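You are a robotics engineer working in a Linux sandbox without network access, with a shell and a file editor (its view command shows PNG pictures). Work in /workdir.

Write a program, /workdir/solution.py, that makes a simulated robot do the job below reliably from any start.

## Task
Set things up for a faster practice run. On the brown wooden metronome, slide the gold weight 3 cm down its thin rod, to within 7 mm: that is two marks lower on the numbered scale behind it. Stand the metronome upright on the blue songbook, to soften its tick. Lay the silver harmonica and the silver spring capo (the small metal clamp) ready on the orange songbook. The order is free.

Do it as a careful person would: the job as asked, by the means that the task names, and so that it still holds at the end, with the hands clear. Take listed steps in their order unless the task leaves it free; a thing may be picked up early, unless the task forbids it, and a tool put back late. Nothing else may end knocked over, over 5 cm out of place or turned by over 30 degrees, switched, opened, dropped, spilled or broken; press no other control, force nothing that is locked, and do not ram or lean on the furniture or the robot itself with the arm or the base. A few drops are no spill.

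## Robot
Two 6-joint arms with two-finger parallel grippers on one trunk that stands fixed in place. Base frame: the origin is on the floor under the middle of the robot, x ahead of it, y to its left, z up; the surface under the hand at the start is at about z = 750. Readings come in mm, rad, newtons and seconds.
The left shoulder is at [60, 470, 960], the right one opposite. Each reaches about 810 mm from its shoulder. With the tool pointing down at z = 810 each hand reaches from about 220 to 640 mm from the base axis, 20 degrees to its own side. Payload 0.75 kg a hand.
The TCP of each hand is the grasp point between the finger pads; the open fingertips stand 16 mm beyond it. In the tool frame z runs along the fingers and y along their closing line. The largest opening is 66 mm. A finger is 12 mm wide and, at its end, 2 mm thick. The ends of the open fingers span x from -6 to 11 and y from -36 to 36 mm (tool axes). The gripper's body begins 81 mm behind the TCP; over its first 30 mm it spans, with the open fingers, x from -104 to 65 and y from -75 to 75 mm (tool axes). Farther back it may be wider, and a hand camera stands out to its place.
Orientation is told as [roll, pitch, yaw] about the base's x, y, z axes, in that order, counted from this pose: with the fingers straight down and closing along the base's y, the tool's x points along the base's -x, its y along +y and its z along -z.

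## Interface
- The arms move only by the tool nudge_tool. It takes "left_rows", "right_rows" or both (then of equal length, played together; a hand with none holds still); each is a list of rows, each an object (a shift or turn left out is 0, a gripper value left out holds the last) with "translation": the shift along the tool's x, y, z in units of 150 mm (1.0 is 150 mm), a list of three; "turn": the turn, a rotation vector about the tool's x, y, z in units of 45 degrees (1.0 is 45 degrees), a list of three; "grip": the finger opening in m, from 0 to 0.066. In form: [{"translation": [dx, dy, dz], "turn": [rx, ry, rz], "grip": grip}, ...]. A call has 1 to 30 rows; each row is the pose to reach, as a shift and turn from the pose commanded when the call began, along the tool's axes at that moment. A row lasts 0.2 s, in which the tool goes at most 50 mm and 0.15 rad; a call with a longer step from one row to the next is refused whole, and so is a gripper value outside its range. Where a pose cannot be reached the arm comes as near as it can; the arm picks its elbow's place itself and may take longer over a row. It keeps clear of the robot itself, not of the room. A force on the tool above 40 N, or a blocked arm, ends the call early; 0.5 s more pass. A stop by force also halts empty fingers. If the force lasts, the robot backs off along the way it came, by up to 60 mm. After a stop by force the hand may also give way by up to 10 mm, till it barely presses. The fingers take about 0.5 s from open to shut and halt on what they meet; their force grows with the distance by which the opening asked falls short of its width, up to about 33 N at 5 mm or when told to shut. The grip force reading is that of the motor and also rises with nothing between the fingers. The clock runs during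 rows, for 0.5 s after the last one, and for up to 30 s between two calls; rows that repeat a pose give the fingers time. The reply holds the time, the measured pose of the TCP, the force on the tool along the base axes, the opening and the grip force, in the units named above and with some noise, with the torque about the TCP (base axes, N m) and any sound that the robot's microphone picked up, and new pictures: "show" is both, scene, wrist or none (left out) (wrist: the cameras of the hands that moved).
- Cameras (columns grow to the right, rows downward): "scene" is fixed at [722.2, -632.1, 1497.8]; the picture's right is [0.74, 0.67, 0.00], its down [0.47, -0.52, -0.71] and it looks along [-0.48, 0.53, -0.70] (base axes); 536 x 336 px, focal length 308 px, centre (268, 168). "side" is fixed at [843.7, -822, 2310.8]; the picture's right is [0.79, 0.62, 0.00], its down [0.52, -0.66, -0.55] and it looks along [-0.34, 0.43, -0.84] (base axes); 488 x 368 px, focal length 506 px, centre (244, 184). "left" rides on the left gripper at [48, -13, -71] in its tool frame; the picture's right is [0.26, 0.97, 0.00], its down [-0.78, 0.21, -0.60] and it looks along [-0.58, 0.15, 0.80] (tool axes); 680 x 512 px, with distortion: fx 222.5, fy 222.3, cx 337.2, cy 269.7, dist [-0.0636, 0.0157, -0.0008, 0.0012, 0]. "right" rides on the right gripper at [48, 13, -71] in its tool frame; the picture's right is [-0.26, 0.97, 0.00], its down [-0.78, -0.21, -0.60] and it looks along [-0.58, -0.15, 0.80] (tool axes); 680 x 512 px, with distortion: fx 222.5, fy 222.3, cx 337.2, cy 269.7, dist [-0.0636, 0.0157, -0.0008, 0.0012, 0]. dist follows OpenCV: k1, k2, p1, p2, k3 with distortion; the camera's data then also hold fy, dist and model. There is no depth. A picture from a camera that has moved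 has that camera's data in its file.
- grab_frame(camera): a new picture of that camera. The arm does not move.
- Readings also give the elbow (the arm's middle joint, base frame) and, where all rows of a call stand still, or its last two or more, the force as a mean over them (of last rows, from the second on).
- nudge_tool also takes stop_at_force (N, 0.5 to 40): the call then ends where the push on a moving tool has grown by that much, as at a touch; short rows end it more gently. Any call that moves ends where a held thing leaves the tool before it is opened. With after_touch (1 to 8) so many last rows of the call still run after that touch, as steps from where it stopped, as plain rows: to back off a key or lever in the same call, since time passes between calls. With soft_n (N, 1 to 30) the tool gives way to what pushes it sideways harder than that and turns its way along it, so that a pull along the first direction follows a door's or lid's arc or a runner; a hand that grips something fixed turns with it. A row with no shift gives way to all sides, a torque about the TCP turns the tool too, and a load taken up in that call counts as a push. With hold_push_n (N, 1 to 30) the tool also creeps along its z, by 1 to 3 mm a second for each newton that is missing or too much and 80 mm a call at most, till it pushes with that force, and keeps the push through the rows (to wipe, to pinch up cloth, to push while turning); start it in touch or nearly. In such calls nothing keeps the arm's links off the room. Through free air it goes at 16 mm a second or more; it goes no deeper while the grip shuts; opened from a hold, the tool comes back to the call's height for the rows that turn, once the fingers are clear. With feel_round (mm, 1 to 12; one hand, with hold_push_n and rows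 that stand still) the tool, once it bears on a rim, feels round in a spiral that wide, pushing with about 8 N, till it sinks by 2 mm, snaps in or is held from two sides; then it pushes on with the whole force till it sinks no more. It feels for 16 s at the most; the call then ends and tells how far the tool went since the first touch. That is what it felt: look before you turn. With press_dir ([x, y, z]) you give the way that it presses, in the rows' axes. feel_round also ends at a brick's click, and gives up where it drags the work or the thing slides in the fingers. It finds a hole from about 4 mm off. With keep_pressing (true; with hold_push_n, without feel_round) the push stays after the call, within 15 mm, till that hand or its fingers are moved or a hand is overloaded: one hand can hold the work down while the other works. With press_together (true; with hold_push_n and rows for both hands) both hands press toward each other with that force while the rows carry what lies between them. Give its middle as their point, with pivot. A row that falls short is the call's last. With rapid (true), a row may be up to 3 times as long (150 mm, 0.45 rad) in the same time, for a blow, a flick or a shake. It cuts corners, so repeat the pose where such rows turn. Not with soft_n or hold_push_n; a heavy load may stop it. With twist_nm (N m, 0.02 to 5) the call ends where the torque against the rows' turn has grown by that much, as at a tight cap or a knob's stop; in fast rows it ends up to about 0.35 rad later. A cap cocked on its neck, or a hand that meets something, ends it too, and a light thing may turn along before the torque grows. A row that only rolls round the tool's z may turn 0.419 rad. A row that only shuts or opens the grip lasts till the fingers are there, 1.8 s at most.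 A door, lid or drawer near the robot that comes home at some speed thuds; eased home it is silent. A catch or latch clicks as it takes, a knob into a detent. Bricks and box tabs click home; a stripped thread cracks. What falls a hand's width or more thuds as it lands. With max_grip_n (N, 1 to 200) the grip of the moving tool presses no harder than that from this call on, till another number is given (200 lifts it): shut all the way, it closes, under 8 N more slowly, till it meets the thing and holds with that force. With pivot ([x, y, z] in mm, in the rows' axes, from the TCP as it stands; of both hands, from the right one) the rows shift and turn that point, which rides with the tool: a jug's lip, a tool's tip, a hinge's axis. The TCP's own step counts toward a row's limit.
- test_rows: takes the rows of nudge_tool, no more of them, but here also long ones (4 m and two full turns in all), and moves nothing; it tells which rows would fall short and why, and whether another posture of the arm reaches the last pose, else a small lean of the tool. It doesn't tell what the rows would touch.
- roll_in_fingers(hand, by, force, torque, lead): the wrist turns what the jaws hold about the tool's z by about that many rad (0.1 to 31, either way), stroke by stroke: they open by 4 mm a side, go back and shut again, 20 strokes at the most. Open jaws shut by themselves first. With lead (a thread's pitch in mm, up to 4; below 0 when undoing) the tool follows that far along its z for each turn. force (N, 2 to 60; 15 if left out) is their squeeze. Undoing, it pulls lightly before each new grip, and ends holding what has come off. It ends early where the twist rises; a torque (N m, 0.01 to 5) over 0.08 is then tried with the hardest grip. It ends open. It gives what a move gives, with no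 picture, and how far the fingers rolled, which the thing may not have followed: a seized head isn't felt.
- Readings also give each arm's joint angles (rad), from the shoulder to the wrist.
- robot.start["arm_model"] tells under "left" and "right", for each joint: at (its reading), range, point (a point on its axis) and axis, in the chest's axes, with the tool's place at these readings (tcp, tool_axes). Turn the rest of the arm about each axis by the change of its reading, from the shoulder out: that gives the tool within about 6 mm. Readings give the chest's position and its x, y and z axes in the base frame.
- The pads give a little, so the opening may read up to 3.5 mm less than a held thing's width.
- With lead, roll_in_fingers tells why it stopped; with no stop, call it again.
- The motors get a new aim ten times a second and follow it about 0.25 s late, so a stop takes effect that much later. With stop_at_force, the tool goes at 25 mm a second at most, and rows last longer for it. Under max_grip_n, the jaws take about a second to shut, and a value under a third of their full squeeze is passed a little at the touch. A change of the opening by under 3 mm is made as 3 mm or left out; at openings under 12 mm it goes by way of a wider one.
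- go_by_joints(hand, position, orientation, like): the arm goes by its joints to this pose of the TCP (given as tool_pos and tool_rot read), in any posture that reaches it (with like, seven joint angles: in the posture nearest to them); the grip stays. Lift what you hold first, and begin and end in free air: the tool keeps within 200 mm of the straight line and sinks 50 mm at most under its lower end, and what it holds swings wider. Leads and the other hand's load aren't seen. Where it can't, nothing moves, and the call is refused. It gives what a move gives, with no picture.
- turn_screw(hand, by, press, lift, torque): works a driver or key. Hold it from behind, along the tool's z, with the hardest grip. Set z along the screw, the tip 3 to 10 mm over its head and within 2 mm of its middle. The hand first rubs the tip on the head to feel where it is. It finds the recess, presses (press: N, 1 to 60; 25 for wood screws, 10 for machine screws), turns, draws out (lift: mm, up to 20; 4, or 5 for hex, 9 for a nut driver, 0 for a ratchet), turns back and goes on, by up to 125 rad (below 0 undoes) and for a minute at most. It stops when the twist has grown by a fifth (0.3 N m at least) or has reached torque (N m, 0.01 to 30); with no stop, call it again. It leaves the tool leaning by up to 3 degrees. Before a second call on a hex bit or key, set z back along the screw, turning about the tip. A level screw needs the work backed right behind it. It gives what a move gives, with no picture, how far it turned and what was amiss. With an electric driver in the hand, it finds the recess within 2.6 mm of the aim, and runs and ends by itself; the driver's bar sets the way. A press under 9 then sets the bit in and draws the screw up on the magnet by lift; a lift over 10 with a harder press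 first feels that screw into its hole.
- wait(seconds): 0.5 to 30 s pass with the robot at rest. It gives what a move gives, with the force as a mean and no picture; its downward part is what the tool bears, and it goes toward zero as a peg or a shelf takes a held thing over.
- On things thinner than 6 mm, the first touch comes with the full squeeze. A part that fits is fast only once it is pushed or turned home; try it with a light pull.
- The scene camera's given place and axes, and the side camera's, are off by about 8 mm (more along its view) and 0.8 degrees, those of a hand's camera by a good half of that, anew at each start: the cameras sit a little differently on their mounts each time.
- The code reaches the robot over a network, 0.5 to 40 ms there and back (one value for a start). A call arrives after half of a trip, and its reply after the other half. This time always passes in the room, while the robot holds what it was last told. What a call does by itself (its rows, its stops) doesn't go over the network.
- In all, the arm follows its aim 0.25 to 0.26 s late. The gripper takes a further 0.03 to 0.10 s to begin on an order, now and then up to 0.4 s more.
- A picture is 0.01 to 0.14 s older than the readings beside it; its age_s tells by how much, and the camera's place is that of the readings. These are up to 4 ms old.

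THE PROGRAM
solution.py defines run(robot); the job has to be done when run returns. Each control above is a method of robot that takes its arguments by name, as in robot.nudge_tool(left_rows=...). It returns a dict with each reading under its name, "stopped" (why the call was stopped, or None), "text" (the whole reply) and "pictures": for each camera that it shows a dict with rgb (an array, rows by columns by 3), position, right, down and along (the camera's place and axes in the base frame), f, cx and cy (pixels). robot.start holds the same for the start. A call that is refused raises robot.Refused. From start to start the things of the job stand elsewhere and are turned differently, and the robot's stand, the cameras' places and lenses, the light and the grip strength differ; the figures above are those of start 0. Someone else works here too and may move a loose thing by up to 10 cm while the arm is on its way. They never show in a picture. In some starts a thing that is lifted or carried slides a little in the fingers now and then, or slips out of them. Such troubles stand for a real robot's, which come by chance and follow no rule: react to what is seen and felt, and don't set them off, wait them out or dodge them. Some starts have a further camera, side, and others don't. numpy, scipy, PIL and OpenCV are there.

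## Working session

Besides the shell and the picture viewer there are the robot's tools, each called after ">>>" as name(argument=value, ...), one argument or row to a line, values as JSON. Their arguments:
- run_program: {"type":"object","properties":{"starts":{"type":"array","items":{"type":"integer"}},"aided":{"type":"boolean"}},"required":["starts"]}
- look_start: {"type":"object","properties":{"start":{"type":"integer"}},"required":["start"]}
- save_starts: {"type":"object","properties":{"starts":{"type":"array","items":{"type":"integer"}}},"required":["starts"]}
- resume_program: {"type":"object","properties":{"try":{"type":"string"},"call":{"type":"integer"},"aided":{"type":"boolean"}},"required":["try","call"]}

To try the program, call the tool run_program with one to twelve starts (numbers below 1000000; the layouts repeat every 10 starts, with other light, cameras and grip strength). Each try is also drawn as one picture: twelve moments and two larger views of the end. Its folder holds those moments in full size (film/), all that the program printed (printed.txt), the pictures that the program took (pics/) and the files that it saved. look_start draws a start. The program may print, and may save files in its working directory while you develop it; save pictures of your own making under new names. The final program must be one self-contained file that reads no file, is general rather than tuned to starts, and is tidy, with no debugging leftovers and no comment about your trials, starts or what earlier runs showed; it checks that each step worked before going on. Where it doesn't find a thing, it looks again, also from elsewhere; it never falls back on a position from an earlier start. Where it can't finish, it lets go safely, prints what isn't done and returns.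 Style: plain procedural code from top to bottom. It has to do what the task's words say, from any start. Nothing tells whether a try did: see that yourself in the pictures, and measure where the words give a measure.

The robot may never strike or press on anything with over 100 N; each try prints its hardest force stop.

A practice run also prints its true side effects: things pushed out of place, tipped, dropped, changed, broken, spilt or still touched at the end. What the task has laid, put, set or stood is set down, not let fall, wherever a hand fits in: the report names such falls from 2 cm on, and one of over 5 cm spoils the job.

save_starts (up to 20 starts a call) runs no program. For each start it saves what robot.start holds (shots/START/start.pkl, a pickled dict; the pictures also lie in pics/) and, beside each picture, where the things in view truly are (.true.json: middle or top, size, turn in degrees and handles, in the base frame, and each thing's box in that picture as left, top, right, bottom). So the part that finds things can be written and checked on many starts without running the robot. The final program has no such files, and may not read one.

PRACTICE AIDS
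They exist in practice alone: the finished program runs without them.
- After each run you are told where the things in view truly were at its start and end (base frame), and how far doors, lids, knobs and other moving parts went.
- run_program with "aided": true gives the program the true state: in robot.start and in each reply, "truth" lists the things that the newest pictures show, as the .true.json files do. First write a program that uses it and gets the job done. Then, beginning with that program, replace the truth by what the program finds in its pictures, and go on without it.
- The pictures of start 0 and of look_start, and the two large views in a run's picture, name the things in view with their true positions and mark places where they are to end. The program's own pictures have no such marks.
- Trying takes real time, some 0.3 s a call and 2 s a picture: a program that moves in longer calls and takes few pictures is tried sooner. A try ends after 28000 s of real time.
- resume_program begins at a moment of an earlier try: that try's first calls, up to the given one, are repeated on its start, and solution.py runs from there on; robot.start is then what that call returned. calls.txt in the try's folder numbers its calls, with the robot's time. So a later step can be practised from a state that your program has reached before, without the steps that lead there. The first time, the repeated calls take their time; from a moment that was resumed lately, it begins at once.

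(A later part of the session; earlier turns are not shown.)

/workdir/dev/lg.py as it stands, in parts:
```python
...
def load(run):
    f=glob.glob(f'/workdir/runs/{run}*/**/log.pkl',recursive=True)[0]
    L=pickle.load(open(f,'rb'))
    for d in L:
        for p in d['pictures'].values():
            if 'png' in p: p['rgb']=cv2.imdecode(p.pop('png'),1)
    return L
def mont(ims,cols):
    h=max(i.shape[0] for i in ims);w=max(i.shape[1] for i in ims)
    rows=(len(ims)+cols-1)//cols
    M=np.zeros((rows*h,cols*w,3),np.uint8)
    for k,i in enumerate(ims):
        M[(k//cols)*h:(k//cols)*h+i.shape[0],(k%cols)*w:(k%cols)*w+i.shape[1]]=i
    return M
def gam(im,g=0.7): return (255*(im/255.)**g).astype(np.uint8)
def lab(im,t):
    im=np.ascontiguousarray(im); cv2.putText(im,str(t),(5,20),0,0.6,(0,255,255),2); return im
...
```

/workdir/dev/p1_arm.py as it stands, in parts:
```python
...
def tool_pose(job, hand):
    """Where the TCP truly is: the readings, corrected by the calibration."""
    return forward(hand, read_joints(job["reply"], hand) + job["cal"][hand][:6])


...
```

```bash
cd /workdir/dev; cat p2_shapes.py; echo ------; cat p3_see.py; echo ------; cat rec.py; echo -----; cat x1.py; echo ----; cat lg.py
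```

```text
# ---------------------------------------------------------------- shapes

FOOT = [(0, 1), (1, 2), (2, 3), (3, 0)]
TOP = [(4, 5), (5, 6), (6, 7), (7, 4)]
POSTS = [(0, 4), (1, 5), (2, 6), (3, 7)]


def block(low, high):
    """Corners of a block between two level rectangles, each (z, x from, x to, y from, y to)."""
    return np.array([[x, y, z] for z, x0, x1, y0, y1 in (low, high)
                     for x, y in ((x0, y0), (x1, y0), (x1, y1), (x0, y1))], float)


def planes(corners):
    faces = np.array([(0, 3, 2), (4, 5, 6), (0, 1, 5), (1, 2, 6), (2, 3, 7), (3, 0, 4)])
    a, b, c = corners[faces.T]
    normals = np.cross(b - a, c - a)
    normals /= np.linalg.norm(normals, axis=1, keepdims=True)
    return normals, (normals * a).sum(1)


def edges(corners, pairs):
    return [(corners[a], corners[b]) for a, b in pairs]


def make_shape(blocks, lines, pitch):
    """Solids that hide what lies behind them, and points along the lines that show in a picture."""
    points, tangents = [], []
    for a, b in np.array(lines, float):
        length = np.linalg.norm(b - a)
        count = max(int(length / pitch), 2)
        points += [a + (b - a) * k / (count + 1) for k in range(1, count + 1)]
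        tangents += [(b - a) / length] * count
    return {"solids": [planes(corners) for corners in blocks], "blocks": blocks,
            "points": np.array(points), "tangents": np.array(tangents)}


def book_shape():
    body = block((0, -75, 75, -105, 105), (12, -75, 75, -105, 105))
    return make_shape([body], edges(body, TOP + FOOT), 7)


def metronome_shape():
    """Its front, with the scale and the rod, faces its own -y."""
    plinth = block((0, -58, 58, -56, 56), (7, -58, 58, -56, 56))
    chest = block((7, -55, 55, -53, 53), (64.3, -44.4, 44.4, -45.7, 42))
    tower = block((64.3, -44.4, 44.4, -21.9, 42), (205.2, -18, 18, -19.9, 10.9))
    cap = block((205.2, -18.5, 18.5, -21, 11.5), (222, -1.5, 1.5, -7.1, -4.1))
    scale = np.array([[-13.5, -22.4, 68.6], [13.5, -22.4, 68.6], [13.5, -20.5, 200], [-13.5, -20.5, 200]])
    ledge = [(chest[4], chest[5]), (chest[4], tower[0]), (chest[5], tower[1]), (tower[0], tower[1])]
    lines = (edges(plinth, TOP + FOOT) + edges(chest, POSTS) + ledge + edges(tower, POSTS)
             + edges(cap, FOOT + POSTS) + edges(scale, FOOT))
    return make_shape([plinth, chest, tower, cap], lines, 6)


def finger_blocks(width, spare):
    """Both fingers in the tool frame, at this opening and grown by `spare`."""
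    blocks = []
    for sections in (((-42, -15, 25, 27), (17, -2, 9, 3)), ((-66, -19, 32, 32), (-42, -15, 28, 28)),
                     ((-95, -16, 24, 32), (-66, -16, 24, 32))):
        for side in (-1, 1):
            blocks.append(block(*[(z + spare * (z > 0), x0 - spare, x1 + spare,
                                   *sorted((side * (width / 2 - spare), side * (width / 2 + thick + spare))))
                                  for z, x0, x1, thick in sections]))
    return blocks


SHAPES = {"blue book": book_shape(), "orange book": book_shape(), "metronome": metronome_shape()}
------


# ---------------------------------------------------------------- pictures

# Spread of a calibration: six joint offsets, then the camera's turn and shift on its mount.
CAL_SPREAD = np.array([0.02, 0.008, 0.008, 0.05, 0.025, 0.02, 0.006, 0.006, 0.003, 4.0, 3.5, 5.5])
VIEW_SPREAD = np.array([0.0015, 0.0015, 0.0015, 0.35, 0.35, 0.35])


def make_view(reply, hand):
    """The hand camera's picture in a reply, with the readings that place it."""
    picture = reply["pictures"][hand]
    position, axes = read_pose(reply, hand)
    camera = Rotation.from_matrix(np.array([picture["right"], picture["down"], picture["along"]]).T).as_matrix()
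    return {"hand": hand, "joints": read_joints(reply, hand), "width": reply[hand + "_grip_width"],
            "mount": (axes.T @ (picture["position"] - position), axes.T @ camera), "slack": np.zeros(6),
            "image": cv2.GaussianBlur(np.asarray(picture["rgb"], np.float32), (0, 0), 0.8),
            "focus": np.array([picture["f"], picture.get("fy", picture["f"])]),
            "centre": np.array([picture["cx"], picture["cy"]]),
            "lens": np.array(picture.get("dist", np.zeros(5)), float)}


def camera_pose(view, cal):
    position, axes = forward(view["hand"], view["joints"] + cal[:6])
    return (position + axes @ (view["mount"][0] + cal[9:]) + view["slack"][3:],
            turn(view["slack"][:3]) @ axes @ turn(cal[6:9]) @ view["mount"][1])


def project(view, points):
    local = (points - view["eye"]) @ view["axes"]
    depth = np.maximum(local[..., 2], 1.0)
    x, y = local[..., 0] / depth, local[..., 1] / depth
    k1, k2, p1, p2 = view["lens"][:4]
    r = x * x + y * y
    gain = 1 + r * (k1 + r * k2)
    return np.stack([x * gain + 2 * p1 * x * y + p2 * (r + 2 * x * x),
                     y * gain + p1 * (r + 2 * y * y) + 2 * p2 * x * y], -1) * view["focus"] + view["centre"]


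def sample(image, pixels):
    """Values of an image at pixel positions; 0 outside of it."""
    grid = np.clip(pixels, -9, 9999).reshape(len(pixels), -1, 2).astype(np.float32)
    return cv2.remap(image, grid, None, cv2.INTER_LINEAR).reshape(pixels.shape[:-1] + image.shape[2:])


def hidden(solids, points, eye):
    """Which points have one of the solids between themselves and the eye."""
    covered = np.zeros(len(points), bool)
    for normals, offsets in solids:
        height, slope = points @ normals.T - offsets + 0.2, (eye - points) @ normals.T + 1e-9
        crossing = -height / slope
        covered |= np.where(slope < 0, crossing, 0).max(1) < np.where(slope > 0, crossing, 1).min(1)
    return covered


def mask_fingers(view, cal, spare):
    """Note in the view which pixels show the room rather than the fingers."""
    rows, columns = view["image"].shape[:2]
    grid = np.mgrid[1.5:rows:4, 1.5:columns:4][::-1].transpose(1, 2, 0)
    matrix = np.array([[view["focus"][0], 0, view["centre"][0]], [0, view["focus"][1], view["centre"][1]], [0, 0, 1]])
    flat = cv2.undistortPoints(grid.reshape(-1, 1, 2), matrix, view["lens"])[:, 0]
    eye = view["mount"][0] + cal[9:]
    ends = eye + 200 * np.c_[flat, np.ones(len(flat))] @ (turn(cal[6:9]) @ view["mount"][1]).T
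    free = ~hidden([planes(b) for b in finger_blocks(view["width"], spare)], ends, eye)
    free = cv2.erode(free.reshape(grid.shape[:2]).astype(np.float32), np.ones((3, 3)), borderValue=0)
    view["free"] = cv2.resize(free, (columns, rows))


def in_sight(view, points, things):
    """Which points the view shows, given the fingers and the things as {name: pose}."""
    shown = sample(view["free"], project(view, points)) > 0.5
    for name, pose in things.items():
        shown &= ~hidden(SHAPES[name]["solids"], to_own(pose, points), to_own(pose, view["eye"]))
    return shown


def outline(view, name, things):
    """The visible points on a thing's lines: in its own frame, as pixels, and the lines' normals there."""
    shape, pose = SHAPES[name], things[name]
    points = to_base(pose, shape["points"])
    shown = in_sight(view, points, things)
    if not shown.any():
        return np.zeros((0, 3)), np.zeros((0, 2)), np.zeros((0, 2))
    pixels = project(view, points[shown])
    along = project(view, to_base(pose, (shape["points"] + shape["tangents"])[shown])) - pixels
    along /= np.linalg.norm(along, axis=1, keepdims=True) + 1e-9
    return shape["points"][shown], pixels, along[:, ::-1] * [-1, 1]


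def match_edges(view, pixels, normals, reach):
    """For each pixel, the likeliest edge within reach along its normal, and a weight for it."""
    steps = np.arange(-reach - 1, reach + 1.01, 0.5)
    along = normals[:, ::-1] * [1, -1]
    grid = (pixels[:, None, None] + steps[:, None, None] * normals[:, None, None]
            + np.arange(-2, 3)[:, None] * along[:, None, None])
    profile = sample(view["image"], grid).mean(2)
    slope = np.linalg.norm(profile[:, 2:] - profile[:, :-2], axis=2)
    before, here, after = slope[:, :-2], slope[:, 1:-1], slope[:, 2:]
    steps = steps[2:-2]
    merit = ((here >= after) & (here > before)) * here / (here + 8) * np.exp(-0.5 * (steps / reach) ** 2)
    best = np.arange(len(pixels)), merit.argmax(1)
    before, here, after = before[best], here[best], after[best]
    shift = steps[best[1]] + 0.25 * np.clip((before - after) / np.minimum(before - 2 * here + after, -1e-6), -1, 1)
    return pixels + shift[:, None] * normals, (merit[best] > 0) * here**2 / (here**2 + 25)


def place_camera(job, view):
    view["eye"], view["axes"] = camera_pose(view, job["cal"][view["hand"]])


def fit(job, views, names, reaches, calibrate=False):
    """Lay the named things' lines on the edges in the views, by moving the things and, a little, the cameras.

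    With `calibrate` the arms' calibrations and the table's height are fitted along with them.
    """
    things = job["things"]
    first_thing = 25
    first_view = first_thing + 3 * len(names)
    spread = np.r_[np.r_[CAL_SPREAD, CAL_SPREAD, 3.0] * (1 if calibrate else 1e-4),
                   np.tile([30.0, 30.0, 0.3], len(names)), np.tile(VIEW_SPREAD * (1 if calibrate else 3), len(views))]
    for reach in reaches:
        matches = []
        for v, view in enumerate(views):
            place_camera(job, view)
            for n, name in enumerate(names):
                own, pixels, normals = outline(view, name, things)
                if len(own) > 5:
                    matches.append((v, n, own, normals, *match_edges(view, pixels, normals, reach)))
        for _ in range(3):
            drift = np.zeros(len(spread))
            drift[:first_thing] = np.r_[job["cal"]["left"], job["cal"]["right"], job["table"] - TABLE_Z] * calibrate
            drift[first_view:] = np.concatenate([view["slack"] for view in views])
            normal, pull = np.diag(spread**-2), -drift / spread**2
            levers = [camera_levers(job, view) if calibrate else np.zeros((6, 12)) for view in views]
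            for v, n, own, normals, found, weight in matches:
                view, pose = views[v], things[names[n]]
                points = to_base(pose, own)
                pixels = project(view, points)
                error = ((found - pixels) * normals).sum(1)
                by_point = np.stack([((project(view, points + e) - pixels) * normals).sum(1) * 100
                                     for e in np.eye(3) / 100], 1)
                by_camera = np.c_[np.cross(by_point, points - view["eye"]), -by_point]
                by_yaw = np.cross(points - pose[:3], by_point)[:, 2]
                rows = np.c_[by_camera @ levers[v], by_point[:, 2], by_point[:, :2], by_yaw, by_camera]
                columns = np.r_[12 * HANDS.index(view["hand"]) + np.arange(12), 24,
                                first_thing + 3 * n + np.arange(3), first_view + 6 * v + np.arange(6)]
                weight = weight / (1 + (error / (0.3 * reach)) ** 2) ** 2
                normal[np.ix_(columns, columns)] += rows.T @ (rows * weight[:, None])
                pull[columns] += rows.T @ (weight * error)
            step = np.linalg.solve(normal, pull)
            for h, hand in enumerate(HANDS):
                job["cal"][hand] = job["cal"][hand] + step[12 * h:12 * h + 12]
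            job["table"] += step[24]
            for name in things:
                things[name] = things[name] + [0, 0, step[24], 0]
            for name, (dx, dy, dyaw) in zip(names, step[first_thing:first_view].reshape(-1, 3)):
                things[name] = things[name] + [dx, dy, 0, dyaw]
            for view, change in zip(views, step[first_view:].reshape(-1, 6)):
                view["slack"] = view["slack"] + change
                place_camera(job, view)
    job["doubt"] = np.sqrt(np.diag(np.linalg.inv(normal)))[:first_thing]


def camera_levers(job, view):
    """How the camera turns and shifts with each value of its arm's calibration."""
    levers = []
    for change in np.eye(12) * 1e-4:
        eye, axes = camera_pose(view, job["cal"][view["hand"]] + change)
        spin = axes @ view["axes"].T
        levers.append(np.r_[spin[2, 1], spin[0, 2], spin[1, 0], eye - view["eye"]] * 1e4)
    return np.array(levers).T


def look(job, hand, spare=2.0):
    job["reply"] = job["robot"].grab_frame(camera=hand)
    view = make_view(job["reply"], hand)
    mask_fingers(view, job["cal"][hand], spare)
    place_camera(job, view)
    return view


def aim(hand, target, heading, lean, height, ahead=0.1):
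    """A pose at this height from which the camera sees the target just past the fingertips."""
    axes = tool_axes(heading, lean)
    sight = axes @ [-ahead, 0, 1]
    position = target - axes @ [48, -13 * SIDE[hand], -71]
    return position + sight * (height - position[2]) / sight[2], axes


def new_job(robot):
    return {"robot": robot, "reply": robot.start, "table": TABLE_Z, "things": {},
            "cal": {hand: np.zeros(12) for hand in HANDS},
            "lead": {hand: (LEAD_BACK + LEAD_FORWARD) / 2 for hand in HANDS}}
------


# ---------------------------------------------------------------- recording (development only)
import pickle
LOG=[]
TAG=['']
class Rec:
    def __init__(s,robot):
        s.r=robot; s.Refused=robot.Refused; s.start=s.note(robot.start,'start',{})
    def note(s,r,call,k):
        d={a:b for a,b in r.items() if a!='pictures'}; d['tag']=TAG[0]; d['call']=call
        d['args']={a:(b if 'rows' not in a else [b[0],b[-1],len(b)]) for a,b in k.items()}
        d['pictures']={}
        for c,p in (r.get('pictures') or {}).items():
            p=dict(p); p['png']=cv2.imencode('.png',p.pop('rgb'))[1]; d['pictures'][c]=p
        LOG.append(d); return r
    def __getattr__(s,n):
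        return lambda **k: s.note(getattr(s.r,n)(**k),n,k)
def dump(): pickle.dump(LOG,open('log.pkl','wb'))
def truth_of(r):
    T={}
    for t in r['truth']:
        n={'ukulele capo':'capo'}.get(t['name'],t['name'])
        if n=='songbook': n='blue book' if t['centre'][1]>-20 else 'orange book'
        if 'yaw' in t and 'ukulele' not in n and 'spray' not in n: T[n]=np.r_[t['centre'][:2],750.,np.radians(t['yaw'])]
    return T
-----
def run(robot):
    job=new_job(Rec(robot)); T=truth_of(robot.start); rad=np.radians
    try:
        for h in HANDS:
            p,R=tool_pose(job,h); glide(job,h,np.r_[p[:2],1060],tool_axes(0),grip=14)
        for h in HANDS:
            s=SIDE[h]; o=HANDS[s>0]
            swing(job,o,np.array([330,-s*450,1060.]),tool_axes(0))
            TAG[0]='survey'
            swing(job,h,np.array([400,s*220,1060.]),tool_axes(0),rest=1); look(job,h)
            book=T['blue book' if s>0 else 'orange book'][:3]
            for k,(hd,ln) in enumerate([(20,10),(45,30),(80,15),(100,40),(50,50),(0,35),(-40,5),(-90,-10),(140,-5)]):
                TAG[0]='cal%d'%k
                p,R=aim(h,book+[0,s*30,0],-s*rad(hd),rad(ln),1030 if s>0 else 960)
                for i in range(30):
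                    if margin(joints_for(job,h,p,R))>0: break
                    d=shoulder(h)-p; d[2]=0; p=p+10*d/np.linalg.norm(d)
                ok=swing(job,h,p,R,rest=1); print(h,k,i,ok,np.round(tool_pose(job,h)[0]-p,1),end='; ')
                if ok: look(job,h)
            if s>0:
                m=T['metronome']
                for k,hd in enumerate((-100,-50,0,50,100,150)):
                    TAG[0]='met%d'%k
                    p,R=aim(h,m[:3]+[0,0,110],rad(hd),rad(10),1030,0.25)
                    if swing(job,h,p,R,rest=1): look(job,h)
            else:
                for n in ('capo','harmonica'):
                    for k,(hd,z,g) in enumerate(((0,950,14),(45,850,14),(120,850,66),(-60,810,66),(30,800,66))):
                        TAG[0]='%s%d'%(n,k)
                        p,R=aim(h,T[n][:3],rad(hd),0,z,0.15)
                        if swing(job,h,p,R,rest=2,grip=g): look(job,h)
    finally: dump()
----
import pickle,numpy as np,cv2,glob,sys
from scipy.spatial.transform import Rotation as Rot
np.set_printoptions(precision=2,suppress=True,linewidth=200)
R0=np.diag([-1.,1,-1])
def load(run):
    f=glob.glob(f'/workdir/runs/{run}*/**/log.pkl',recursive=True)[0]
    L=pickle.load(open(f,'rb'))
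    for d in L:
        for p in d['pictures'].values():
            if 'png' in p: p['rgb']=cv2.imdecode(p.pop('png'),1)
    return L
def mont(ims,cols):
    h=max(i.shape[0] for i in ims);w=max(i.shape[1] for i in ims)
    rows=(len(ims)+cols-1)//cols
    M=np.zeros((rows*h,cols*w,3),np.uint8)
    for k,i in enumerate(ims):
        M[(k//cols)*h:(k//cols)*h+i.shape[0],(k%cols)*w:(k%cols)*w+i.shape[1]]=i
    return M
def gam(im,g=0.7): return (255*(im/255.)**g).astype(np.uint8)
def lab(im,t):
    im=np.ascontiguousarray(im); cv2.putText(im,str(t),(5,20),0,0.6,(0,255,255),2); return im
def sheet(L,tags,out,cols=3,g=0.75):
    ims=[]
    for d in L:
        if d['tag'] in tags:
            for c,p in d['pictures'].items(): ims.append(lab(gam(p['rgb'][...,::-1],g),d['tag']))
    cv2.imwrite(f'/workdir/view/{out}.png',mont(ims,cols))
```

```bash
cd /workdir/dev; python3 - <<'E'
s=open('p3_see.py').read()
s=s.replace('''    job["reply"] = job["robot"].grab_frame(camera=hand)
''','''    job["reply"] = job["robot"].nudge_tool(**{hand + "_rows": [{}]}, show="wrist")
''')
open('p3_see.py','w').write(s)
s=open('x1.py').read()
s=s.replace("; print(h,k,i,ok,np.round(tool_pose(job,h)[0]-p,1),end='; ')","; print(k,i,np.round(tool_pose(job,h)[0]-p,0),end=';')")
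open('x1.py','w').write(s)
E
cat p1_arm.py p2_shapes.py p3_see.py rec.py x1.py > ../solution.py
```

```text
(no output)
```

>>> run_program(
  starts=[0],
  aided=true,
)

```text
start 0: the program ran to its end; ended at 154 s after 79 calls; force stops 0; side effects: none; picture: runs/006_start0/film.png
truly, at the start (base frame, mm): harmonica middle [469.0, -384.0, 760.0], turned 39.0 degrees; songbook middle [440.0, -120.0, 756.0], turned -90.0 degrees; metronome weight middle [329.0, 340.0, 893.0], slid to -0.0 (shut -45.0, open 15.0); metronome middle [356.0, 350.0, 861.0], turned -69.0 degrees; songbook middle [453.0, 66.0, 756.0], turned -83.0 degrees; ukulele capo middle [344.0, -355.0, 755.0], turned -165.0 degrees; metronome winding key middle [388.0, 287.0, 800.0], turned to 0.0 degrees (shut 0.0, open 2880.0); metronome pendulum middle [329.0, 340.0, 779.0], turned to 0.0 degrees (shut -32.0, open 32.0); spruce ukulele a string middle [673.0, -97.0, 816.0], slid to 0.0 (shut 0.0, open 3.0); capo lever middle [320.0, -368.0, 755.0], turned to 0.0 degrees (shut 0.0, open -24.0); spruce ukulele e string middle [684.0, -97.0, 816.0], slid to 0.0 (shut 0.0, open 3.0); spruce ukulele c string middle [695.0, -97.0, 816.0], slid to 0.0 (shut 0.0, open 3.0); spruce ukulele g string middle [706.0, -97.0, 816.0], slid to 0.0 (shut 0.0, open 3.0); spruce ukulele middle [690.0, -89.0, 787.0], turned 180.0 degrees
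truly, at the end (base frame, mm): harmonica middle [469.0, -384.0, 760.0], turned 39.0 degrees; songbook middle [440.0, -120.0, 756.0], turned -90.0 degrees; metronome weight middle [329.0, 340.0, 893.0], slid to -0.0 (shut -45.0, open 15.0); metronome middle [356.0, 350.0, 861.0], turned -69.0 degrees; songbook middle [453.0, 66.0, 756.0], turned -83.0 degrees; ukulele capo middle [344.0, -355.0, 755.0], turned -165.0 degrees; spruce ukulele e string tuning peg middle [648.0, -361.0, 765.0], turned to 0.0 degrees (shut 0.0, open 360.0); spruce ukulele a string tuning peg middle [648.0, -327.0, 774.0], turned to 0.0 degrees (shut 0.0, open 360.0); capo lever middle [320.0, -368.0, 755.0], turned to 0.0 degrees (shut 0.0, open -24.0); spruce ukulele g string tuning peg middle [732.0, -327.0, 774.0], turned to -0.0 degrees (shut 0.0, open 360.0); metronome pendulum middle [329.0, 340.0, 779.0], turned to 0.0 degrees (shut -32.0, open 32.0); metronome winding key middle [388.0, 287.0, 800.0], turned to 0.0 degrees (shut 0.0, open 2880.0); spruce ukulele a string middle [673.0, -97.0, 816.0], slid to 0.0 (shut 0.0, open 3.0); spruce ukulele e string middle [684.0, -97.0, 816.0], slid to 0.0 (shut 0.0, open 3.0); spruce ukulele c string middle [695.0, -97.0, 816.0], slid to 0.0 (shut 0.0, open 3.0); spruce ukulele g string middle [706.0, -97.0, 816.0], slid to 0.0 (shut 0.0, open 3.0)
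truly, parts that move: metronome weight slides from -45 (shut) to 15 (open) mm: -0 at the start, -0 to -0 on the way, -0 at the end; metronome winding key turns from 0 (shut) to 2880 (open) degrees: 0 at the start, 0 to 0 on the way, 0 at the end; metronome pendulum turns from -32 (shut) to 32 (open) degrees: 0 at the start, 0 to 0 on the way, 0 at the end; spruce ukulele a string slides from 0 (shut) to 3 (open) mm: 0 at the start, 0 to 0 on the way, 0 at the end; capo lever turns from 0 (shut) to -24 (open) degrees: 0 at the start, 0 to 0 on the way, 0 at the end; spruce ukulele e string slides from 0 (shut) to 3 (open) mm: 0 at the start, 0 to 0 on the way, 0 at the end; spruce ukulele c string slides from 0 (shut) to 3 (open) mm: 0 at the start, 0 to 0 on the way, 0 at the end; spruce ukulele g string slides from 0 (shut) to 3 (open) mm: 0 at the start, 0 to 0 on the way, 0 at the end
0 0 [ 2.  1. -2.];1 0 [-1. -1.  1.];2 0 [-1. -1. -1.];3 0 [-1. -0. -1.];4 0 [-1.  1.  4.];5 0 [ 2. -2.  2.];6 0 [ 0. -1.  1.];7 0 [ 1. -1. -5.];8 2 [0. 1. 4.];0 0 [2. 2. 2.];1 0 [ 2. -4. -9.];2 0 [ 0. -1. -1.];3 0 [-2. -1.  0.];4 0 [-3.  1.  1.];5 0 [ 0. -1.  0.];6 0 [3. 1. 0.];7 0 [ 1. -0. -4.];8 0 [1. 1. 1.];
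```

>>> run_program(
  starts=[3,6,7,9],
  aided=true,
)

```text
start 3: the program ran to its end; ended at 151 s after 80 calls; force stops 0; side effects: none; picture: runs/007_start3/film.png
truly, at the start (base frame, mm): harmonica middle [395.0, -390.0, 760.0], turned 94.0 degrees; songbook middle [356.0, -142.0, 756.0], turned -99.0 degrees; metronome weight middle [358.0, 307.0, 893.0], slid to -0.0 (shut -45.0, open 15.0); metronome middle [330.0, 299.0, 861.0], turned 106.0 degrees; songbook middle [384.0, 42.0, 756.0], turned -91.0 degrees; ukulele capo middle [304.0, -424.0, 755.0], turned 54.0 degrees; spruce ukulele a string middle [623.0, -147.0, 816.0], slid to 0.0 (shut 0.0, open 3.0); metronome pendulum middle [358.0, 307.0, 779.0], turned to -0.0 degrees (shut -32.0, open 32.0); capo lever middle [314.0, -398.0, 755.0], turned to 0.0 degrees (shut 0.0, open -24.0); spruce ukulele e string middle [634.0, -147.0, 816.0], slid to 0.0 (shut 0.0, open 3.0); spruce ukulele c string middle [645.0, -147.0, 816.0], slid to 0.0 (shut 0.0, open 3.0); metronome winding key middle [303.0, 364.0, 800.0], turned to 0.0 degrees (shut 0.0, open 2880.0); spruce ukulele g string middle [656.0, -147.0, 816.0], slid to 0.0 (shut 0.0, open 3.0); spruce ukulele a string tuning peg middle [598.0, -377.0, 774.0], turned to 0.0 degrees (shut 0.0, open 360.0); spruce ukulele middle [640.0, -139.0, 787.0], turned 180.0 degrees; spruce ukulele e string tuning peg middle [598.0, -411.0, 765.0], turned to 0.0 degrees (shut 0.0, open 360.0)
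truly, at the end (base frame, mm): harmonica middle [395.0, -390.0, 760.0], turned 94.0 degrees; songbook middle [356.0, -142.0, 756.0], turned -99.0 degrees; metronome weight middle [358.0, 307.0, 893.0], slid to -0.0 (shut -45.0, open 15.0); metronome middle [330.0, 299.0, 861.0], turned 106.0 degrees; songbook middle [384.0, 42.0, 756.0], turned -91.0 degrees; ukulele capo middle [304.0, -424.0, 755.0], turned 54.0 degrees; capo lever middle [314.0, -398.0, 755.0], turned to 0.0 degrees (shut 0.0, open -24.0); spruce ukulele a string tuning peg middle [598.0, -377.0, 774.0], turned to 0.0 degrees (shut 0.0, open 360.0); spruce ukulele e string tuning peg middle [598.0, -411.0, 765.0], turned to 0.0 degrees (shut 0.0, open 360.0); spruce ukulele g string tuning peg middle [682.0, -377.0, 774.0], turned to -0.0 degrees (shut 0.0, open 360.0); metronome winding key middle [303.0, 364.0, 800.0], turned to 0.0 degrees (shut 0.0, open 2880.0); spruce ukulele a string middle [623.0, -147.0, 816.0], slid to 0.0 (shut 0.0, open 3.0); metronome pendulum middle [358.0, 307.0, 779.0], turned to -0.0 degrees (shut -32.0, open 32.0); spruce ukulele e string middle [634.0, -147.0, 816.0], slid to 0.0 (shut 0.0, open 3.0); spruce ukulele c string middle [645.0, -147.0, 816.0], slid to 0.0 (shut 0.0, open 3.0); spruce ukulele g string middle [656.0, -147.0, 816.0], slid to 0.0 (shut 0.0, open 3.0)
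truly, parts that move: metronome weight slides from -45 (shut) to 15 (open) mm: -0 at the start, -0 to -0 on the way, -0 at the end; spruce ukulele a string slides from 0 (shut) to 3 (open) mm: 0 at the start, 0 to 0 on the way, 0 at the end; metronome pendulum turns from -32 (shut) to 32 (open) degrees: -0 at the start, -0 to -0 on the way, -0 at the end; capo lever turns from 0 (shut) to -24 (open) degrees: 0 at the start, 0 to 0 on the way, 0 at the end; spruce ukulele e string slides from 0 (shut) to 3 (open) mm: 0 at the start, 0 to 0 on the way, 0 at the end; spruce ukulele c string slides from 0 (shut) to 3 (open) mm: 0 at the start, 0 to 0 on the way, 0 at the end; metronome winding key turns from 0 (shut) to 2880 (open) degrees: 0 at the start, 0 to 0 on the way, 0 at the end; spruce ukulele g string slides from 0 (shut) to 3 (open) mm: 0 at the start, 0 to 0 on the way, 0 at the end
0 0 [ 1. -1.  2.];1 0 [-2.  3.  1.];2 0 [0. 0. 1.];3 0 [ 1.  2. -1.];4 0 [-2.  3.  4.];5 0 [ 0. -4.  1.];6 0 [-1. -3.  2.];7 0 [ 1.  1. -1.];8 0 [0. 0. 1.];0 0 [ 1.  2. -1.];1 0 [-1. -1.  4.];2 0 [ 2. -1.  4.];3 0 [-0. -3. -0.];4 0 [-1.  2.  3.];5 0 [-0.  2.  1.];6 0 [0. 1. 0.];7 0 [-0. -1. -2.];8 0 [1. 1. 1.];

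start 6: the program ran to its end; ended at 155 s after 80 calls; force stops 0; side effects: none; picture: runs/007_start6/film.png
truly, at the start (base frame, mm): harmonica middle [474.0, -321.0, 760.0], turned -60.0 degrees; songbook middle [355.0, -156.0, 756.0], turned -95.0 degrees; metronome middle [475.0, 277.0, 861.0], turned -90.0 degrees; songbook middle [411.0, 63.0, 756.0], turned 98.0 degrees; ukulele capo middle [336.0, -420.0, 755.0], turned 39.0 degrees; metronome winding key middle [483.0, 207.0, 800.0], turned to 0.0 degrees (shut 0.0, open 2880.0); spruce ukulele a string middle [623.0, -147.0, 816.0], slid to 0.0 (shut 0.0, open 3.0); spruce ukulele e string middle [634.0, -147.0, 816.0], slid to 0.0 (shut 0.0, open 3.0); capo lever middle [353.0, -398.0, 755.0], turned to 0.0 degrees (shut 0.0, open -24.0); spruce ukulele c string middle [645.0, -147.0, 816.0], slid to 0.0 (shut 0.0, open 3.0); spruce ukulele g string middle [656.0, -147.0, 816.0], slid to 0.0 (shut 0.0, open 3.0); spruce ukulele middle [640.0, -139.0, 787.0], turned 180.0 degrees; spruce ukulele a string tuning peg middle [598.0, -377.0, 774.0], turned to 0.0 degrees (shut 0.0, open 360.0)
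truly, at the end (base frame, mm): harmonica middle [474.0, -321.0, 760.0], turned -60.0 degrees; songbook middle [355.0, -156.0, 756.0], turned -95.0 degrees; metronome weight middle [446.0, 277.0, 893.0], slid to -0.0 (shut -45.0, open 15.0); metronome middle [475.0, 277.0, 861.0], turned -90.0 degrees; songbook middle [411.0, 63.0, 756.0], turned 98.0 degrees; ukulele capo middle [400.0, -490.0, 755.0], turned 115.0 degrees; spruce ukulele a string tuning peg middle [598.0, -377.0, 774.0], turned to 0.0 degrees (shut 0.0, open 360.0); capo lever middle [382.0, -468.0, 755.0], turned to 0.0 degrees (shut 0.0, open -24.0); spruce ukulele c string tuning peg middle [682.0, -411.0, 766.0], turned to -0.0 degrees (shut 0.0, open 360.0); spruce ukulele a string middle [623.0, -147.0, 816.0], slid to 0.0 (shut 0.0, open 3.0); spruce ukulele e string middle [634.0, -147.0, 816.0], slid to 0.0 (shut 0.0, open 3.0); spruce ukulele c string middle [645.0, -147.0, 816.0], slid to 0.0 (shut 0.0, open 3.0); spruce ukulele g string middle [656.0, -147.0, 816.0], slid to 0.0 (shut 0.0, open 3.0); spruce ukulele middle [640.0, -139.0, 787.0], turned 180.0 degrees; wax tin lid middle [835.0, -315.0, 768.0], turned -90.0 degrees; wax tin middle [835.0, -315.0, 760.0], turned -90.0 degrees
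truly, parts that move: metronome winding key turns from 0 (shut) to 2880 (open) degrees: 0 at the start, 0 to 0 on the way, 0 at the end; spruce ukulele a string slides from 0 (shut) to 3 (open) mm: 0 at the start, 0 to 0 on the way, 0 at the end; spruce ukulele e string slides from 0 (shut) to 3 (open) mm: 0 at the start, 0 to 0 on the way, 0 at the end; capo lever turns from 0 (shut) to -24 (open) degrees: 0 at the start, 0 to 0 on the way, 0 at the end; spruce ukulele c string slides from 0 (shut) to 3 (open) mm: 0 at the start, 0 to 0 on the way, 0 at the end; spruce ukulele g string slides from 0 (shut) to 3 (open) mm: 0 at the start, 0 to 0 on the way, 0 at the end; spruce ukulele a string tuning peg turns from 0 (shut) to 360 (open) degrees: 0 at the start, 0 to 0 on the way, 0 at the end; spruce ukulele e string tuning peg turns from 0 (shut) to 360 (open) degrees: 0 at the start, 0 to 0 on the way, 0 at the end
0 0 [-1.  2.  3.];1 0 [1. 0. 0.];2 0 [ 2. -0.  0.];3 0 [ 1.  0. -3.];4 0 [-1.  0.  3.];5 0 [-2.  0.  4.];6 0 [ 0. -1. -1.];7 0 [ 1. -1. -4.];8 0 [0. 0. 1.];0 0 [ 1. -0.  1.];1 0 [ 1. -1.  3.];2 0 [2. 0. 2.];3 0 [ 1. -1.  0.];4 0 [ 0. -2.  3.];5 0 [ 0.  2. -1.];6 0 [ 1.  1. -2.];7 0 [ 2.  1. -3.];8 0 [-0.  0.  0.];

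start 7: the program ran to its end; ended at 156 s after 80 calls; force stops 0; side effects: none; picture: runs/007_start7/film.png
truly, at the start (base frame, mm): harmonica middle [364.0, -372.0, 760.0], turned 38.0 degrees; songbook middle [440.0, -120.0, 756.0], turned -90.0 degrees; metronome weight middle [426.0, 314.0, 893.0], slid to -0.0 (shut -45.0, open 15.0); metronome middle [451.0, 299.0, 861.0], turned -121.0 degrees; songbook middle [397.0, 87.0, 756.0], turned 115.0 degrees; ukulele capo middle [346.0, -270.0, 755.0], turned -80.0 degrees; metronome winding key middle [423.0, 235.0, 800.0], turned to 0.0 degrees (shut 0.0, open 2880.0); metronome pendulum middle [427.0, 314.0, 779.0], turned to -0.0 degrees (shut -32.0, open 32.0); capo lever middle [357.0, -296.0, 755.0], turned to 0.0 degrees (shut 0.0, open -24.0)
truly, at the end (base frame, mm): harmonica middle [364.0, -372.0, 760.0], turned 38.0 degrees; songbook middle [440.0, -120.0, 756.0], turned -90.0 degrees; metronome weight middle [426.0, 314.0, 893.0], slid to -0.0 (shut -45.0, open 15.0); metronome middle [451.0, 299.0, 861.0], turned -121.0 degrees; songbook middle [397.0, 87.0, 756.0], turned 115.0 degrees; ukulele capo middle [377.0, -259.0, 755.0], turned -95.0 degrees; capo lever middle [381.0, -287.0, 755.0], turned to 0.0 degrees (shut 0.0, open -24.0); spruce ukulele e string tuning peg middle [648.0, -361.0, 765.0], turned to 0.0 degrees (shut 0.0, open 360.0); spruce ukulele a string tuning peg middle [648.0, -327.0, 774.0], turned to 0.0 degrees (shut 0.0, open 360.0); metronome winding key middle [423.0, 235.0, 800.0], turned to 0.0 degrees (shut 0.0, open 2880.0); spruce ukulele a string middle [673.0, -97.0, 816.0], slid to 0.0 (shut 0.0, open 3.0); spruce ukulele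 e string middle [684.0, -97.0, 816.0], slid to 0.0 (shut 0.0, open 3.0); spruce ukulele c string middle [695.0, -97.0, 816.0], slid to 0.0 (shut 0.0, open 3.0); instrument cleaner spray trigger middle [694.0, 560.0, 930.0], turned to -0.0 degrees (shut 0.0, open 20.0); spruce ukulele g string middle [706.0, -97.0, 816.0], slid to 0.0 (shut 0.0, open 3.0); hard drive lead middle [640.0, -727.0, 753.0]
truly, parts that move: metronome weight slides from -45 (shut) to 15 (open) mm: -0 at the start, -0 to -0 on the way, -0 at the end; metronome winding key turns from 0 (shut) to 2880 (open) degrees: 0 at the start, 0 to 0 on the way, 0 at the end; metronome pendulum turns from -32 (shut) to 32 (open) degrees: -0 at the start, -0 to -0 on the way, -0 at the end; capo lever turns from 0 (shut) to -24 (open) degrees: 0 at the start, 0 to 0 on the way, 0 at the end; spruce ukulele e string tuning peg turns from 0 (shut) to 360 (open) degrees: 0 at the start, 0 to 0 on the way, 0 at the end; spruce ukulele a string tuning peg turns from 0 (shut) to 360 (open) degrees: 0 at the start, 0 to 0 on the way, 0 at the end; spruce ukulele a string slides from 0 (shut) to 3 (open) mm: 0 at the start, 0 to 0 on the way, 0 at the end; instrument cleaner spray trigger turns from 0 (shut) to 20 (open) degrees: -0 at the start, -0 to -0 on the way, -0 at the end
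0 0 [-1. -0. -2.];1 0 [0. 1. 3.];2 0 [-0.  3.  2.];3 0 [2. 1. 1.];4 0 [-2. -1. -0.];5 0 [ 0. -1. -1.];6 0 [ 2. -3.  2.];7 0 [ 2. -3. -5.];8 0 [-2. -0.  1.];0 0 [-1.  1. -2.];1 0 [-1. -0. -1.];2 0 [2. 2. 1.];3 0 [ 1. -0. -1.];4 0 [-1. -0.  5.];5 0 [2. 2. 5.];6 0 [2. 0. 0.];7 0 [ 1. -1. -3.];8 0 [ 1. -1. -0.];

start 9: the program ran to its end; ended at 154 s after 79 calls; force stops 0; side effects: none; picture: runs/007_start9/film.png
truly, at the start (base frame, mm): harmonica middle [401.0, -328.0, 760.0], turned 89.0 degrees; songbook middle [466.0, -142.0, 756.0], turned 4.0 degrees; metronome weight middle [369.0, 336.0, 893.0], slid to -0.0 (shut -45.0, open 15.0); metronome middle [397.0, 328.0, 861.0], turned -106.0 degrees; songbook middle [464.0, 69.0, 756.0], turned -83.0 degrees; ukulele capo middle [331.0, -356.0, 755.0], turned -77.0 degrees; metronome winding key middle [386.0, 258.0, 800.0], turned to 0.0 degrees (shut 0.0, open 2880.0); metronome pendulum middle [369.0, 336.0, 779.0], turned to -0.0 degrees (shut -32.0, open 32.0); capo lever middle [343.0, -382.0, 755.0], turned to 0.0 degrees (shut 0.0, open -24.0); spruce ukulele a string middle [673.0, -97.0, 816.0], slid to 0.0 (shut 0.0, open 3.0); spruce ukulele e string middle [684.0, -97.0, 816.0], slid to 0.0 (shut 0.0, open 3.0); spruce ukulele c string middle [695.0, -97.0, 816.0], slid to 0.0 (shut 0.0, open 3.0); spruce ukulele g string middle [706.0, -97.0, 816.0], slid to 0.0 (shut 0.0, open 3.0); spruce ukulele a string tuning peg middle [648.0, -327.0, 774.0], turned to 0.0 degrees (shut 0.0, open 360.0); spruce ukulele middle [690.0, -89.0, 787.0], turned 180.0 degrees
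truly, at the end (base frame, mm): harmonica middle [401.0, -328.0, 760.0], turned 89.0 degrees; songbook middle [466.0, -142.0, 756.0], turned 4.0 degrees; metronome weight middle [369.0, 336.0, 893.0], slid to -0.0 (shut -45.0, open 15.0); metronome middle [397.0, 328.0, 861.0], turned -106.0 degrees; songbook middle [464.0, 69.0, 756.0], turned -83.0 degrees; ukulele capo middle [331.0, -356.0, 755.0], turned -77.0 degrees; capo lever middle [343.0, -382.0, 755.0], turned to 0.0 degrees (shut 0.0, open -24.0); spruce ukulele a string tuning peg middle [648.0, -327.0, 774.0], turned to 0.0 degrees (shut 0.0, open 360.0); spruce ukulele e string tuning peg middle [648.0, -361.0, 765.0], turned to 0.0 degrees (shut 0.0, open 360.0); metronome pendulum middle [369.0, 336.0, 779.0], turned to -0.0 degrees (shut -32.0, open 32.0); spruce ukulele a string middle [673.0, -97.0, 816.0], slid to 0.0 (shut 0.0, open 3.0); metronome winding key middle [386.0, 258.0, 800.0], turned to 0.0 degrees (shut 0.0, open 2880.0); spruce ukulele e string middle [684.0, -97.0, 816.0], slid to 0.0 (shut 0.0, open 3.0); spruce ukulele c string middle [695.0, -97.0, 816.0], slid to 0.0 (shut 0.0, open 3.0); spruce ukulele g string middle [706.0, -97.0, 816.0], slid to 0.0 (shut 0.0, open 3.0); instrument cleaner spray trigger middle [694.0, 560.0, 930.0], turned to -0.0 degrees (shut 0.0, open 20.0)
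truly, parts that move: metronome weight slides from -45 (shut) to 15 (open) mm: -0 at the start, -0 to -0 on the way, -0 at the end; metronome winding key turns from 0 (shut) to 2880 (open) degrees: 0 at the start, 0 to 0 on the way, 0 at the end; metronome pendulum turns from -32 (shut) to 32 (open) degrees: -0 at the start, -0 to -0 on the way, -0 at the end; capo lever turns from 0 (shut) to -24 (open) degrees: 0 at the start, 0 to 0 on the way, 0 at the end; spruce ukulele a string slides from 0 (shut) to 3 (open) mm: 0 at the start, 0 to 0 on the way, 0 at the end; spruce ukulele e string slides from 0 (shut) to 3 (open) mm: 0 at the start, 0 to 0 on the way, 0 at the end; spruce ukulele c string slides from 0 (shut) to 3 (open) mm: 0 at the start, 0 to 0 on the way, 0 at the end; spruce ukulele g string slides from 0 (shut) to 3 (open) mm: 0 at the start, 0 to 0 on the way, 0 at the end
0 0 [ 0. -0. -1.];1 0 [-0.  1. -0.];2 0 [1. 0. 0.];3 0 [ 1. -1. -2.];4 0 [-1.  3.  4.];5 0 [ 2. -0.  3.];6 1 [ 1. -2.  4.];7 0 [  2.  -1. -10.];8 3 [-0. -0.  2.];0 0 [ 0.  2. -0.];1 0 [-0.  1. -3.];2 0 [1. 0. 2.];3 0 [-1. -1. -1.];4 0 [ 1. -0.  4.];5 0 [0. 0. 0.];6 0 [ 3. -2. -1.];7 0 [ 1. -0. -9.];8 0 [0. 0. 0.];
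```

```bash
cd /workdir/dev; python3 - <<'E'
from lg import *
L=load('006_start0')
tags=[d['tag'] for d in L if d['pictures']]
print(tags)
ims=[]
for d in L[1:]:
    for c,p in d['pictures'].items():
        if c=='left': ims.append(lab(cv2.resize(gam(p['rgb'][...,::-1],0.75),None,fx=0.7,fy=0.7,interpolation=cv2.INTER_AREA),d['tag']))
cv2.imwrite('/workdir/view/a.png',mont(ims,4))
ims=[]
for d in L[1:]:
    for c,p in d['pictures'].items():
        if c=='right': ims.append(lab(cv2.resize(gam(p['rgb'][...,::-1],0.75),None,fx=0.7,fy=0.7,interpolation=cv2.INTER_AREA),d['tag']))
cv2.imwrite('/workdir/view/b.png',mont(ims,4))
E
```

```text
['', 'survey', 'cal0', 'cal1', 'cal2', 'cal3', 'cal4', 'cal5', 'cal6', 'cal7', 'cal8', 'met0', 'met1', 'met2', 'met3', 'met4', 'survey', 'cal0', 'cal1', 'cal2', 'cal3', 'cal4', 'cal5', 'cal6', 'cal7', 'cal8', 'capo0', 'capo1', 'capo2', 'capo3', 'capo4', 'harmonica0', 'harmonica1', 'harmonica2', 'harmonica3', 'harmonica4']
```

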